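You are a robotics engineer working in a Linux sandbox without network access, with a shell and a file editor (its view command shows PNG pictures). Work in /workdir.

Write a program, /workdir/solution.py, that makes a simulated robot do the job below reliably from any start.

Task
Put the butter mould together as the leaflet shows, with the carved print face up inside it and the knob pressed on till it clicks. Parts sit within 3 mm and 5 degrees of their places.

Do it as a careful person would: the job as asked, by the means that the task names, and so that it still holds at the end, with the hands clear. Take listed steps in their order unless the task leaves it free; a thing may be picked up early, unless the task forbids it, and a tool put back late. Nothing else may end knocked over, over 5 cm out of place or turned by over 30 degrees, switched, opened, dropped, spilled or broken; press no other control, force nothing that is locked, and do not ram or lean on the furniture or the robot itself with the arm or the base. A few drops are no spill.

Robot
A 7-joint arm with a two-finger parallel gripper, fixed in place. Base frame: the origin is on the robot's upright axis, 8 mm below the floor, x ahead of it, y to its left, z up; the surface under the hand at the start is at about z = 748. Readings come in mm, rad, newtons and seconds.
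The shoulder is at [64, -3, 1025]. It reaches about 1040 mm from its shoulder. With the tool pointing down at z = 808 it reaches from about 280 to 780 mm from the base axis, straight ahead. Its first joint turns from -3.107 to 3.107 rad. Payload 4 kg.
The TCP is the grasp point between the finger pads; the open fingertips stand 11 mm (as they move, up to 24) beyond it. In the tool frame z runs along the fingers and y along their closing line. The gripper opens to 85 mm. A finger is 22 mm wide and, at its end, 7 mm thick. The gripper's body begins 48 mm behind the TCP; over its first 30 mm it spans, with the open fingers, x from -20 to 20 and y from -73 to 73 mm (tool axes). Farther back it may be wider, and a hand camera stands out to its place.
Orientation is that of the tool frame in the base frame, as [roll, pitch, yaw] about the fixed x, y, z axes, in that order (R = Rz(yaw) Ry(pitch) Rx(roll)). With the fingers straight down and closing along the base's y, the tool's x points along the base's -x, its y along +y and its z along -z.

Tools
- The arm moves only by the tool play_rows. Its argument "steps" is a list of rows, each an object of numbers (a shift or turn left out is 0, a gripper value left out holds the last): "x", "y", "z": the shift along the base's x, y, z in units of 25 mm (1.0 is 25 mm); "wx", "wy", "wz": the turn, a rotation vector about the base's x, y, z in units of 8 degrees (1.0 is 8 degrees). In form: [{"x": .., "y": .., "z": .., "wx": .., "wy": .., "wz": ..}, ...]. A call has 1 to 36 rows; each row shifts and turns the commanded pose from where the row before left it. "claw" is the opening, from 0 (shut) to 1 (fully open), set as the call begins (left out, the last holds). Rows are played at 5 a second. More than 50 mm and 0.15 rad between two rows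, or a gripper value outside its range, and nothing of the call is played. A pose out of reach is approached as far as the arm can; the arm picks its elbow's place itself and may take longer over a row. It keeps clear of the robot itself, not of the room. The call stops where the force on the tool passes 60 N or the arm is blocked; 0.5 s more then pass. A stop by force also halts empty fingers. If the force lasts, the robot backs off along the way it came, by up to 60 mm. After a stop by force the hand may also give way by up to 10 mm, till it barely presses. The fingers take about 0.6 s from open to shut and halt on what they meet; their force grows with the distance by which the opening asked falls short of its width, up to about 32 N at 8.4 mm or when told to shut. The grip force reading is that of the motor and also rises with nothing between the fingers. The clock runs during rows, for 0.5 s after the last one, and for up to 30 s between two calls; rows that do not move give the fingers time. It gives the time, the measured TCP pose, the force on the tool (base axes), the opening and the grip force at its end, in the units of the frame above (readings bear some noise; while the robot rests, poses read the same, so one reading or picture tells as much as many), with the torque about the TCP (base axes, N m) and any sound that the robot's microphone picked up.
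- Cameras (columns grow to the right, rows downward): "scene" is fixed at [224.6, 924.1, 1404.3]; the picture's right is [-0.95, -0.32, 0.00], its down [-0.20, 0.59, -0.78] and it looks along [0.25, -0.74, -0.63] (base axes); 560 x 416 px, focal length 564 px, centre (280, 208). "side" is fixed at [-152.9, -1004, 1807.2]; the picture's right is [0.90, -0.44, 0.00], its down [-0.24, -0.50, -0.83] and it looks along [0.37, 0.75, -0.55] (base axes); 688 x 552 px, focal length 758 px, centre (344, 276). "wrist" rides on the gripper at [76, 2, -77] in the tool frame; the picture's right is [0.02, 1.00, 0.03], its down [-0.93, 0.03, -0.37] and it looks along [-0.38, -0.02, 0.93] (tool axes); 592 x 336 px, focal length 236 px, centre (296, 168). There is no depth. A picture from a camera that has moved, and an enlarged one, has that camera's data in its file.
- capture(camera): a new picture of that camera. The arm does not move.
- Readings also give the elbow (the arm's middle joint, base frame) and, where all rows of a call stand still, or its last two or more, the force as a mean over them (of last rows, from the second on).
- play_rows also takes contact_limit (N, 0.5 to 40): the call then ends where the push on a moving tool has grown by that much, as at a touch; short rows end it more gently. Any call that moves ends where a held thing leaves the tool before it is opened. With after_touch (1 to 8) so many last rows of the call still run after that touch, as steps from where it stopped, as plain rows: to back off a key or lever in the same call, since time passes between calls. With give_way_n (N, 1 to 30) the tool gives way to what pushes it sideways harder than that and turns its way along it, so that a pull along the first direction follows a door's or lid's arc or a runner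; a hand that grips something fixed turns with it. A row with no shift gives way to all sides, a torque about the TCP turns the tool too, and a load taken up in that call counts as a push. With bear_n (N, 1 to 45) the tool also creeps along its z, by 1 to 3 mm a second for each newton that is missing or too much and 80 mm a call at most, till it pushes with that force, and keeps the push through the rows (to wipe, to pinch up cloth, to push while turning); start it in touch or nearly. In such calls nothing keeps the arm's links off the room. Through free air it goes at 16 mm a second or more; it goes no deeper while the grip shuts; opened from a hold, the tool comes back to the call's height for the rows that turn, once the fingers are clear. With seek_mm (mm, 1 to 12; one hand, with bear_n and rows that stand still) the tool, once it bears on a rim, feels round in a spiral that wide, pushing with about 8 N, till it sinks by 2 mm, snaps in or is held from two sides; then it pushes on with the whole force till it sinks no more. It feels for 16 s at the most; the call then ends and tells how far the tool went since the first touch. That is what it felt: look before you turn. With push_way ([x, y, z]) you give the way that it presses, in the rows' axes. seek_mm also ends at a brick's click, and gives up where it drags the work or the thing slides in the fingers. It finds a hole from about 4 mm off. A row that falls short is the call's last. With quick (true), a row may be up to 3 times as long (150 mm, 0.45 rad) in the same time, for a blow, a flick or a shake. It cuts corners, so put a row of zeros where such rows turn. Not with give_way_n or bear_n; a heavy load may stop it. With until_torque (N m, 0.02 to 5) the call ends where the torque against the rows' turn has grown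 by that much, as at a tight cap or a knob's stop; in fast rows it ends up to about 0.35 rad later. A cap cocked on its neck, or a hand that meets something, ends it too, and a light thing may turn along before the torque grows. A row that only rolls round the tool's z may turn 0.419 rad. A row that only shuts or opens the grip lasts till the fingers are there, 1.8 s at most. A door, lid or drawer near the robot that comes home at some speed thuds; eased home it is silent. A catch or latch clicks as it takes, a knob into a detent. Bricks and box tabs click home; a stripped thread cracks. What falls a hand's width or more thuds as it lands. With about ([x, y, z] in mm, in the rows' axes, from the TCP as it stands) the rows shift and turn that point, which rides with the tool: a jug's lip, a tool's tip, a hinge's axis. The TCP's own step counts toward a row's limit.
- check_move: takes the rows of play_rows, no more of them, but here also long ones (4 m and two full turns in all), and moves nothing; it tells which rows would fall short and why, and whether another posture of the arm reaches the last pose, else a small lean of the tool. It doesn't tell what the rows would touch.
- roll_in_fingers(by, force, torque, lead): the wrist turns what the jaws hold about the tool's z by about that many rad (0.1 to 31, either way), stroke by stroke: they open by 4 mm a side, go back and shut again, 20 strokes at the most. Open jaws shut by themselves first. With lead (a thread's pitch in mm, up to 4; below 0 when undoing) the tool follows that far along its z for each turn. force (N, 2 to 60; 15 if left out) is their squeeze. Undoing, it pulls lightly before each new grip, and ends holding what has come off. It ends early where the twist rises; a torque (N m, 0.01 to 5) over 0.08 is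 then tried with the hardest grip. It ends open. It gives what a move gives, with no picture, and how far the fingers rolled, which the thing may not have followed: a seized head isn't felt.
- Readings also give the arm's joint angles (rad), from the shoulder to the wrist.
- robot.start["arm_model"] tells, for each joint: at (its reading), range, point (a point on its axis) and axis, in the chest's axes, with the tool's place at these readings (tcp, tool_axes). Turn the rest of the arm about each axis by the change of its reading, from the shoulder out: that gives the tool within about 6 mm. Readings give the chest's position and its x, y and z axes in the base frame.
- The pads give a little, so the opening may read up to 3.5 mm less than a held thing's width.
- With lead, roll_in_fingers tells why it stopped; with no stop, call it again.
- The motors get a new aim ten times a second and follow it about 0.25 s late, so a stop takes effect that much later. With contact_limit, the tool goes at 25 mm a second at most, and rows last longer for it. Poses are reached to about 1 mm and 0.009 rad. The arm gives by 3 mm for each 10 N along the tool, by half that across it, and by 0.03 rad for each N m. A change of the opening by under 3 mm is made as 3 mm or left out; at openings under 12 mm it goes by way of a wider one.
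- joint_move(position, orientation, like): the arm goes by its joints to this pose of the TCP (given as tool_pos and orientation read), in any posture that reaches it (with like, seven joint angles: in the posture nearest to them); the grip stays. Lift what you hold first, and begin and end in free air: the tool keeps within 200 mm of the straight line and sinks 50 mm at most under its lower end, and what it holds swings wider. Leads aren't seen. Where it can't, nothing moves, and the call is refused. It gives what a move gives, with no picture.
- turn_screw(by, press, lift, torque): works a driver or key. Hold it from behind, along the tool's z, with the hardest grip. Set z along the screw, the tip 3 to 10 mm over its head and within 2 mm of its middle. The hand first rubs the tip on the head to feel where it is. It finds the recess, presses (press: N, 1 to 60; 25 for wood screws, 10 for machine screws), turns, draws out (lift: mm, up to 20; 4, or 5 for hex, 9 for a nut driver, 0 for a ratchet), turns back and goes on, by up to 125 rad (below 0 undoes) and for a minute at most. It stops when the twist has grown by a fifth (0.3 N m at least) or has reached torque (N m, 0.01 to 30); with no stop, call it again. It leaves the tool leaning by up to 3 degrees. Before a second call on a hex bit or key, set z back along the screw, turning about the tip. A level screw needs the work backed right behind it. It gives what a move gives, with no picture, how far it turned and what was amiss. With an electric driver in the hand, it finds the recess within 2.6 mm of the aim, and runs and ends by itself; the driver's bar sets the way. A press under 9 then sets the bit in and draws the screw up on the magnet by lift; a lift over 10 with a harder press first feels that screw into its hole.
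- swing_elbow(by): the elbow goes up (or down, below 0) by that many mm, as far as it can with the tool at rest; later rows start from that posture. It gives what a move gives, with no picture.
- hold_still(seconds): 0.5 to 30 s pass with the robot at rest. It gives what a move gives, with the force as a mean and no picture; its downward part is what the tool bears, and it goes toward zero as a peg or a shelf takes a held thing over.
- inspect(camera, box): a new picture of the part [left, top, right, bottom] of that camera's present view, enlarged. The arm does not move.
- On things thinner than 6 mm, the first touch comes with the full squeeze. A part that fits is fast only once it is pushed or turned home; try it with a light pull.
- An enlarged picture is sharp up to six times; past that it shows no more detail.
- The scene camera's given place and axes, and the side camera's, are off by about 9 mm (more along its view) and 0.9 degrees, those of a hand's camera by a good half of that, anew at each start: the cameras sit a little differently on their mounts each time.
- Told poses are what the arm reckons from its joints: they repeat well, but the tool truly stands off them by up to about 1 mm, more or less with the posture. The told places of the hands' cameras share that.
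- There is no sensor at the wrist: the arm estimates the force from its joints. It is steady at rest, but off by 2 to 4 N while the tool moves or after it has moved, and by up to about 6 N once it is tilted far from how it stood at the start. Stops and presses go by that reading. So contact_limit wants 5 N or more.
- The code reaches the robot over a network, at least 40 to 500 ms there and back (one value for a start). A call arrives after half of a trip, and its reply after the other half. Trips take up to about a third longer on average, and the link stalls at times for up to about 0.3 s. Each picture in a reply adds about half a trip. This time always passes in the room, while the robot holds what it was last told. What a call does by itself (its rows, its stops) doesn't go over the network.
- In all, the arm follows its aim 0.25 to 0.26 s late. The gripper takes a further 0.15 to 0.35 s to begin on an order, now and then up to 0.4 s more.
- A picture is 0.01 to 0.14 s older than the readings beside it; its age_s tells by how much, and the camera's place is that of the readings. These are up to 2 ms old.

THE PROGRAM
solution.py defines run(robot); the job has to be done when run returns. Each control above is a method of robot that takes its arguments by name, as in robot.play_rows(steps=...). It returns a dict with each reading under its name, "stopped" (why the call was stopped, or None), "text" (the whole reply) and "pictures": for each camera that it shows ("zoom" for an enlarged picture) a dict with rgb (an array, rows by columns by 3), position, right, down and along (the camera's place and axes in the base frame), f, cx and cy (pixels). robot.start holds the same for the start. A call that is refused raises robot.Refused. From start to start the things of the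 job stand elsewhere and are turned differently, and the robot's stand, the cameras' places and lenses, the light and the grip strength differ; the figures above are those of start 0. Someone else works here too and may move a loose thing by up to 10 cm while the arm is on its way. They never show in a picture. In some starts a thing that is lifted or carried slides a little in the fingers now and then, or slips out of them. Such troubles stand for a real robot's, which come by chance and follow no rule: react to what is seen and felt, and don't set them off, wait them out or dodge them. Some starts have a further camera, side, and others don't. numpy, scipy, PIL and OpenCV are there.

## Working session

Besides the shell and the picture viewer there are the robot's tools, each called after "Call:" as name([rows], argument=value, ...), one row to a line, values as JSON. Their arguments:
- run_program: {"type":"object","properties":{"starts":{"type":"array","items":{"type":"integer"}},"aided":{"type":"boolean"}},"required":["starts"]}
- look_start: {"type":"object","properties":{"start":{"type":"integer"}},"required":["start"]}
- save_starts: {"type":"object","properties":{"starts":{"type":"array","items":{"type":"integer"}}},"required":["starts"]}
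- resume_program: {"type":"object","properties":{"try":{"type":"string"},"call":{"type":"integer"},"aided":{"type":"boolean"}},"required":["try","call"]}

Start 0 reads:
time_s: 0.0
tool_pos: [450.0, -26.1, 1084.0]
orientation: [3.141, 0.002, -3.14]
wrist_force: [0.0, 0.0, 0.0]
wrist_torque: [0.0, 0.0, 0.0]
opening: 85.2
grip_force: 0.0
joint angles: [0.922, 0.552, 1.644, 1.553, -0.552, 1.623, -2.438]
elbow: [205.8, 173.1, 1380.0]
chest position: [-0.2, -0.1, 1024.8]
chest axes: [[1.0, 0.0, 0.0], [0.0, 1.0, 0.0], [0.0, 0.0, 1.0]]
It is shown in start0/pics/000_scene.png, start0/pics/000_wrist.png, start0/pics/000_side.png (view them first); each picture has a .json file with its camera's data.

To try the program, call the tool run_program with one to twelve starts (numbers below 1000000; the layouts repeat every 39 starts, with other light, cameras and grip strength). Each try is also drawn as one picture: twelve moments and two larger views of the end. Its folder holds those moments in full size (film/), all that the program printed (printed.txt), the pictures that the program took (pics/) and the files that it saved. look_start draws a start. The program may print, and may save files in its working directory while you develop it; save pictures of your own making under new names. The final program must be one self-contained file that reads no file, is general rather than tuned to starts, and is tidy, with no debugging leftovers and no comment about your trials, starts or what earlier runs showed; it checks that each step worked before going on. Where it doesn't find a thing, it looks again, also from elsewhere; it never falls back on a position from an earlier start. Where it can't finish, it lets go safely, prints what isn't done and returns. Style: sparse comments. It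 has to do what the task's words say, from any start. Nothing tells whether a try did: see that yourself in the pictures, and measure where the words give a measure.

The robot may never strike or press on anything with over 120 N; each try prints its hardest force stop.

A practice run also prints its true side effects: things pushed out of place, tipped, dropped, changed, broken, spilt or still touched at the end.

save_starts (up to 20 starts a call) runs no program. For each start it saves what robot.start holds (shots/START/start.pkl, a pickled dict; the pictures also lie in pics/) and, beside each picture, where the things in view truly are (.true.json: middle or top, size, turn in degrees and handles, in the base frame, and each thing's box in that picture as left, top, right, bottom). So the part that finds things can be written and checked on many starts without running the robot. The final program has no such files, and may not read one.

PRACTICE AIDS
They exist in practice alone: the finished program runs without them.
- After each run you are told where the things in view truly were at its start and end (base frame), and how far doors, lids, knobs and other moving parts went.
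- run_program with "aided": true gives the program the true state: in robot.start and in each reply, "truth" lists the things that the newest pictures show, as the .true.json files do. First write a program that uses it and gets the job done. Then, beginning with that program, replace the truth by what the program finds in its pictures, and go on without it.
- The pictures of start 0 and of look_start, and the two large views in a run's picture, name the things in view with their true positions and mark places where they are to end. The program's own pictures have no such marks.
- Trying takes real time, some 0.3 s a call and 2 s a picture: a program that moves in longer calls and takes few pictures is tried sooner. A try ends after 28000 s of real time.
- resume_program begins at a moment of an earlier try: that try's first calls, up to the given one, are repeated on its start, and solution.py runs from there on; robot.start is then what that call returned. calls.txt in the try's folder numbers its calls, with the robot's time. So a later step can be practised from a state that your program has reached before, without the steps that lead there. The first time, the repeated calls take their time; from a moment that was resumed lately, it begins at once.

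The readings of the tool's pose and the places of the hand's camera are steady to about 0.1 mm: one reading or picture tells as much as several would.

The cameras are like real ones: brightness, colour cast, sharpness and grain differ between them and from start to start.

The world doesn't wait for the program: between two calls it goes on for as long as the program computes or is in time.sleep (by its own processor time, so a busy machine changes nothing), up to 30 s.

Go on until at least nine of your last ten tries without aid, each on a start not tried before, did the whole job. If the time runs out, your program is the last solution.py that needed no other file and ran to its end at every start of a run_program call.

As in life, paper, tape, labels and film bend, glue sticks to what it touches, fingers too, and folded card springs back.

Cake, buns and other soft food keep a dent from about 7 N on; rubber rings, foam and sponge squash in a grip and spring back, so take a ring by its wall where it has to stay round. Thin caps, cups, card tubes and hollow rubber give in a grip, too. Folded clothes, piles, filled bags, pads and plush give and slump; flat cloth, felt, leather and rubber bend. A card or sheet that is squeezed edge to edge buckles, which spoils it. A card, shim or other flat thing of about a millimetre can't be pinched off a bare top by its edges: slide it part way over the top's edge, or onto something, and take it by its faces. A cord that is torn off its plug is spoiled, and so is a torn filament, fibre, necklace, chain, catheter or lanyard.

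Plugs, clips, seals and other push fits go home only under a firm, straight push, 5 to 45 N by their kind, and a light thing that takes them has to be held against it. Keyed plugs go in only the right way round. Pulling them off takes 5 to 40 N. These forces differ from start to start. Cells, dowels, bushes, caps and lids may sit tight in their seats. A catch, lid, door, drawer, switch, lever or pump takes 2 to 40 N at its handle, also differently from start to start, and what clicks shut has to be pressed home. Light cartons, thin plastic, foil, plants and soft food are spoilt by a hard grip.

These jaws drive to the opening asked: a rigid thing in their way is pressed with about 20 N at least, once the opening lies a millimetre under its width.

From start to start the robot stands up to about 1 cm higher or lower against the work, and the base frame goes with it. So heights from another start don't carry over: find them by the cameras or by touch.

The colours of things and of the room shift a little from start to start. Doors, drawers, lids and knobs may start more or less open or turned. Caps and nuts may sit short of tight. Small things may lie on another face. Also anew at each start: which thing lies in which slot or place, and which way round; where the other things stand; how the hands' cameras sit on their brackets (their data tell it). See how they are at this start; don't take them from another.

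```bash
cd /workdir; ls -laR . | head -50; cat start0/pics/*.json; nproc; free -g; python3 --version
```

```text
.:
total 16
drwxr-xr-x  4 agent agent 4096 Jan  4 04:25 .
drwxr-xr-x 22 root  root  4096 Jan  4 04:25 ..
drwxr-xr-x  2 agent agent 4096 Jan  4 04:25 pics
drwxr-xr-x  3 agent agent 4096 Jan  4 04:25 start0

./pics:
total 8
drwxr-xr-x 2 agent agent 4096 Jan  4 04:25 .
drwxr-xr-x 4 agent agent 4096 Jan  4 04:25 ..

./start0:
total 12
drwxr-xr-x 3 agent agent 4096 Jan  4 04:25 .
drwxr-xr-x 4 agent agent 4096 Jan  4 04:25 ..
drwxr-xr-x 2 agent agent 4096 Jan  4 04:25 pics

./start0/pics:
total 1124
drwxr-xr-x 2 agent agent   4096 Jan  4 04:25 .
drwxr-xr-x 3 agent agent   4096 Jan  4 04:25 ..
-rw-r--r-- 1 agent agent    197 Jan  1  1970 000_scene.json
-rw-r--r-- 1 agent agent 352483 Jan  1  1970 000_scene.png
-rw-r--r-- 1 agent agent    199 Jan  1  1970 000_side.json
-rw-r--r-- 1 agent agent 505761 Jan  1  1970 000_side.png
-rw-r--r-- 1 agent agent    198 Jan  1  1970 000_wrist.json
-rw-r--r-- 1 agent agent 263887 Jan  1  1970 000_wrist.png
{"position": [224.6, 924.1, 1404.3], "right": [-0.9472, -0.3208, 0.0], "down": [-0.2006, 0.5923, -0.7804], "along": [0.2503, -0.7391, -0.6253], "f": 564.4, "cx": 280.0, "cy": 208.0, "age_s": 0.066}{"position": [-152.9, -1004.0, 1807.2], "right": [0.8989, -0.4382, 0.0], "down": [-0.2421, -0.4967, -0.8335], "along": [0.3652, 0.7492, -0.5525], "f": 758.3, "cx": 344.0, "cy": 276.0, "age_s": 0.059}{"position": [373.1, -22.9, 1160.2], "right": [-0.0214, 0.9992, -0.0335], "down": [0.9255, 0.0324, 0.3774], "along": [0.3782, -0.0229, -0.9254], "f": 235.5, "cx": 296.0, "cy": 168.0, "age_s": 0.043}2
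               total        used        free      shared  buff/cache   available
Mem:               3           0           3           0           0           3
Swap:              0           0           0
Python 3.13.15
```

View /workdir/start0/pics/000_scene.png

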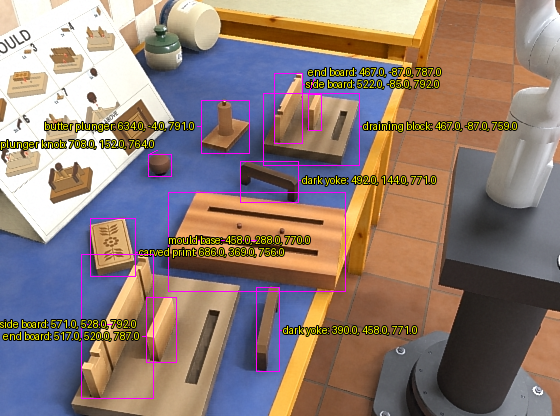

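View /workdir/start0/pics/000_wrist.png

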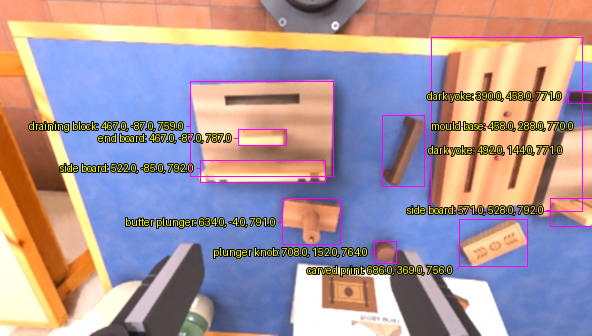

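View /workdir/start0/pics/000_side.png

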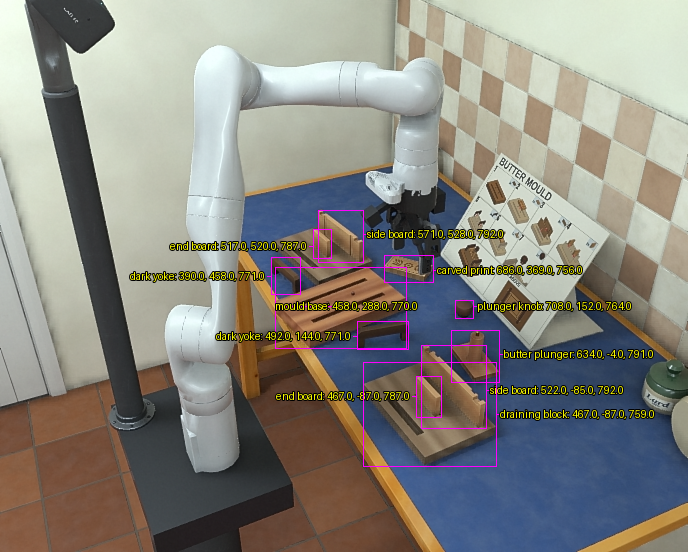

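Call:
save_starts(starts=[0,1,2,3,4,5,6,7,8,9,10,11,12,13,14,15,16,17,18,19])

```text
shots/0: start.pkl, pics/000_scene.true.json, pics/000_wrist.true.json, pics/000_side.true.json
shots/1: start.pkl, pics/000_scene.true.json, pics/000_wrist.true.json, pics/000_side.true.json
shots/2: start.pkl, pics/000_scene.true.json, pics/000_wrist.true.json, pics/000_side.true.json
shots/3: start.pkl, pics/000_scene.true.json, pics/000_wrist.true.json, pics/000_side.true.json
shots/4: start.pkl, pics/000_scene.true.json, pics/000_wrist.true.json, pics/000_side.true.json
shots/5: start.pkl, pics/000_scene.true.json, pics/000_wrist.true.json, pics/000_side.true.json
shots/6: start.pkl, pics/000_scene.true.json, pics/000_wrist.true.json, pics/000_side.true.json
shots/7: start.pkl, pics/000_scene.true.json, pics/000_wrist.true.json, pics/000_side.true.json
shots/8: start.pkl, pics/000_scene.true.json, pics/000_wrist.true.json, pics/000_side.true.json
shots/9: start.pkl, pics/000_scene.true.json, pics/000_wrist.true.json, pics/000_side.true.json
shots/10: start.pkl, pics/000_scene.true.json, pics/000_wrist.true.json, pics/000_side.true.json
shots/11: start.pkl, pics/000_scene.true.json, pics/000_wrist.true.json, pics/000_side.true.json
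shots/12: start.pkl, pics/000_scene.true.json, pics/000_wrist.true.json, pics/000_side.true.json
shots/13: start.pkl, pics/000_scene.true.json, pics/000_wrist.true.json, pics/000_side.true.json
shots/14: start.pkl, pics/000_scene.true.json, pics/000_wrist.true.json, pics/000_side.true.json
shots/15: start.pkl, pics/000_scene.true.json, pics/000_wrist.true.json, pics/000_side.true.json
shots/16: start.pkl, pics/000_scene.true.json, pics/000_wrist.true.json, pics/000_side.true.json
shots/17: start.pkl, pics/000_scene.true.json, pics/000_wrist.true.json, pics/000_side.true.json
shots/18: start.pkl, pics/000_scene.true.json, pics/000_wrist.true.json, pics/000_side.true.json
shots/19: start.pkl, pics/000_scene.true.json, pics/000_wrist.true.json, pics/000_side.true.json
```

Call:
look_start(start=1)

```text
time_s: 0.0
tool_pos: [454.7, -105.5, 1085.0]
orientation: [3.141, 0.002, 3.14]
wrist_force: [0.0, 0.0, 0.0]
wrist_torque: [0.0, 0.0, 0.0]
opening: 85.1
grip_force: 0.0
joint angles: [0.126, 0.239, 0.511, 1.482, -0.119, 1.449, -2.754]
elbow: [163.1, 6.9, 1432.9]
chest position: [-0.1, -0.1, 1024.8]
chest axes: [[1.0, -0.0005, 0.0], [0.0005, 1.0, 0.0], [0.0, 0.0, 1.0]]
pictures: runs/002_start1/pics/000_scene.png, runs/002_start1/pics/000_wrist.png, runs/002_start1/pics/000_side.png
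```

```bash
cd /workdir; cat shots/0/pics/000_scene.true.json; echo; python3 -c "
import pickle
d=pickle.load(open('shots/0/start.pkl','rb'))
for k,v in d.items():
    if k!='pictures': print(k, repr(v)[:2500])
for k,v in d['pictures'].items(): print(k,{a:(b if a!='rgb' else b.shape) for a,b in v.items()})
"; ls shots/0/pics
```

```text
{"time_s": 0.0, "things": [{"name": "mould base", "centre": [458.0, 288.0, 770.0], "size": [260.0, 156.0, 44.0], "yaw": 7.0, "tilt": 0, "foot_top_z": [748.0, 792.0], "box": [168, 192, 345, 291]}, {"name": "carved print", "centre": [686.0, 369.0, 756.0], "size": [108.0, 58.0, 16.0], "yaw": 127.0, "tilt": 0, "foot_top_z": [748.0, 764.0], "box": [90, 218, 135, 276]}, {"name": "side board", "centre": [571.0, 528.0, 792.0], "size": [194.0, 12.0, 70.0], "yaw": 98.0, "tilt": 0, "foot_top_z": [757.0, 827.0], "box": [81, 254, 153, 398]}, {"name": "end board", "centre": [517.0, 520.0, 787.0], "size": [67.0, 12.0, 60.0], "yaw": -84.0, "tilt": 0, "foot_top_z": [757.0, 817.0], "box": [146, 297, 176, 362]}, {"name": "dark yoke", "centre": [390.0, 458.0, 771.0], "size": [114.0, 14.0, 47.0], "yaw": 99.0, "tilt": 0, "foot_top_z": [748.0, 795.0], "box": [256, 287, 279, 371]}, {"name": "side board", "centre": [522.0, -85.0, 792.0], "size": [194.0, 12.0, 70.0], "yaw": -87.0, "tilt": 0, "foot_top_z": [757.0, 827.0], "box": [274, 73, 302, 143]}, {"name": "end board", "centre": [467.0, -87.0, 787.0], "size": [67.0, 12.0, 60.0], "yaw": 93.0, "tilt": 0, "foot_top_z": [757.0, 817.0], "box": [308, 94, 321, 130]}, {"name": "dark yoke", "centre": [492.0, 144.0, 771.0], "size": [114.0, 14.0, 47.0], "yaw": -11.0, "tilt": 0, "foot_top_z": [748.0, 795.0], "box": [240, 161, 298, 202]}, {"name": "butter plunger", "centre": [634.0, -4.0, 791.0], "size": [108.0, 58.0, 87.0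], "yaw": -96.0, "tilt": 0, "foot_top_z": [748.0, 835.0], "box": [201, 100, 249, 153]}, {"name": "plunger knob", "centre": [708.0, 152.0, 764.0], "size": [42.0, 42.0, 32.0], "yaw": 163.0, "tilt": 0, "foot_top_z": [748.0, 780.0], "box": [148, 154, 171, 176]}, {"name": "draining block", "centre": [467.0, -87.0, 759.0], "size": [224.0, 160.0, 22.0], "yaw": -87.0, "tilt": 0, "foot_top_z": [748.0, 770.0], "box": [263, 93, 359, 165]}]}
stopped None
text 'time_s: 0.0\ntool_pos: [450.0, -26.1, 1084.0]\norientation: [3.141, 0.002, -3.14]\nwrist_force: [0.0, 0.0, 0.0]\nwrist_torque: [0.0, 0.0, 0.0]\nopening: 85.2\ngrip_force: 0.0\njoint angles: [0.922, 0.552, 1.644, 1.553, -0.552, 1.623, -2.438]\nelbow: [205.8, 173.1, 1380.0]\nchest position: [-0.2, -0.1, 1024.8]\nchest axes: [[1.0, 0.0, 0.0], [0.0, 1.0, 0.0], [0.0, 0.0, 1.0]]'
time_s 0.0
tool_pos [450.0, -26.1, 1084.0]
orientation [3.141, 0.002, -3.14]
wrist_force [0.0, 0.0, 0.0]
wrist_torque [0.0, 0.0, 0.0]
opening 85.2
grip_force 0.0
joint angles [0.922, 0.552, 1.644, 1.553, -0.552, 1.623, -2.438]
elbow [205.8, 173.1, 1380.0]
chest position [-0.2, -0.1, 1024.8]
chest axes [[1.0, 0.0, 0.0], [0.0, 1.0, 0.0], [0.0, 0.0, 1.0]]
arm_model {'at': [0.92171, 0.5517, 1.64462, 1.55299, -0.55135, 1.62351, -2.43788], 'range': [[-3.05433, 3.05433], [-2.19911, 2.19911], [-3.05433, 3.05433], [0.03491, 2.53073], [-3.05433, 3.05433], [-2.04204, 2.04204], [-3.05433, 3.05433]], 'point': [[60.0, 0.0, -128.4], [64.3, -3.2, 0.0], [136.0, 80.7, 179.2], [206.3, 172.6, 355.0], [368.8, 42.1, 362.9], [449.6, -26.1, 368.6], [449.9, -26.0, 201.1]], 'axis': [[0.0, 0.0, 1.0], [-0.7966, 0.6045, 0.0], [-0.3168, -0.4176, -0.8516], [0.5721, 0.632, -0.5227], [-0.762, 0.6453, -0.0538], [0.6462, 0.7631, 0.0005], [-0.0012, 0.0004, 1.0]], 'slides': [False, False, False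, False, False, False, False], 'tcp': [450.1, -26.1, 59.1], 'tool_axes': [[-1.0, -0.0011, -0.0012], [-0.0011, 1.0, -0.0004], [0.0012, -0.0004, -1.0]]}
scene {'position': array([ 224.6,  924.1, 1404.3]), 'right': array([-0.9472, -0.3208,  0.    ]), 'down': array([-0.2006,  0.5923, -0.7804]), 'along': array([ 0.2503, -0.7391, -0.6253]), 'f': 564.4, 'cx': 280.0, 'cy': 208.0, 'age_s': 0.066, 'rgb': (416, 560, 3)}
wrist {'position': array([ 373.1,  -22.9, 1160.2]), 'right': array([-0.0214,  0.9992, -0.0335]), 'down': array([0.9255, 0.0324, 0.3774]), 'along': array([ 0.3782, -0.0229, -0.9254]), 'f': 235.5, 'cx': 296.0, 'cy': 168.0, 'age_s': 0.043, 'rgb': (336, 592, 3)}
side {'position': array([ -152.9, -1004. ,  1807.2]), 'right': array([ 0.8989, -0.4382,  0.    ]), 'down': array([-0.2421, -0.4967, -0.8335]), 'along': array([ 0.3652,  0.7492, -0.5525]), 'f': 758.3, 'cx': 344.0, 'cy': 276.0, 'age_s': 0.059, 'rgb': (552, 688, 3)}
000_scene.json
000_scene.png
000_scene.true.json
000_side.json
000_side.png
000_side.true.json
000_wrist.json
000_wrist.png
000_wrist.true.json
```

Call:
save_starts(starts=[20,21,22,23,24,25,26,27,28,29,30,31,32,33,34,35,36,37,38])

```text
shots/20: start.pkl, pics/000_scene.true.json, pics/000_wrist.true.json, pics/000_side.true.json
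shots/21: start.pkl, pics/000_scene.true.json, pics/000_wrist.true.json, pics/000_side.true.json
shots/22: start.pkl, pics/000_scene.true.json, pics/000_wrist.true.json, pics/000_side.true.json
shots/23: start.pkl, pics/000_scene.true.json, pics/000_wrist.true.json, pics/000_side.true.json
shots/24: start.pkl, pics/000_scene.true.json, pics/000_wrist.true.json, pics/000_side.true.json
shots/25: start.pkl, pics/000_scene.true.json, pics/000_wrist.true.json, pics/000_side.true.json
shots/26: start.pkl, pics/000_scene.true.json, pics/000_wrist.true.json, pics/000_side.true.json
shots/27: start.pkl, pics/000_scene.true.json, pics/000_wrist.true.json, pics/000_side.true.json
shots/28: start.pkl, pics/000_scene.true.json, pics/000_wrist.true.json, pics/000_side.true.json
shots/29: start.pkl, pics/000_scene.true.json, pics/000_wrist.true.json, pics/000_side.true.json
shots/30: start.pkl, pics/000_scene.true.json, pics/000_wrist.true.json, pics/000_side.true.json
shots/31: start.pkl, pics/000_scene.true.json, pics/000_wrist.true.json, pics/000_side.true.json
shots/32: start.pkl, pics/000_scene.true.json, pics/000_wrist.true.json, pics/000_side.true.json
shots/33: start.pkl, pics/000_scene.true.json, pics/000_wrist.true.json, pics/000_side.true.json
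shots/34: start.pkl, pics/000_scene.true.json, pics/000_wrist.true.json, pics/000_side.true.json
shots/35: start.pkl, pics/000_scene.true.json, pics/000_wrist.true.json, pics/000_side.true.json
shots/36: start.pkl, pics/000_scene.true.json, pics/000_wrist.true.json, pics/000_side.true.json
shots/37: start.pkl, pics/000_scene.true.json, pics/000_wrist.true.json, pics/000_side.true.json
shots/38: start.pkl, pics/000_scene.true.json, pics/000_wrist.true.json, pics/000_side.true.json
```

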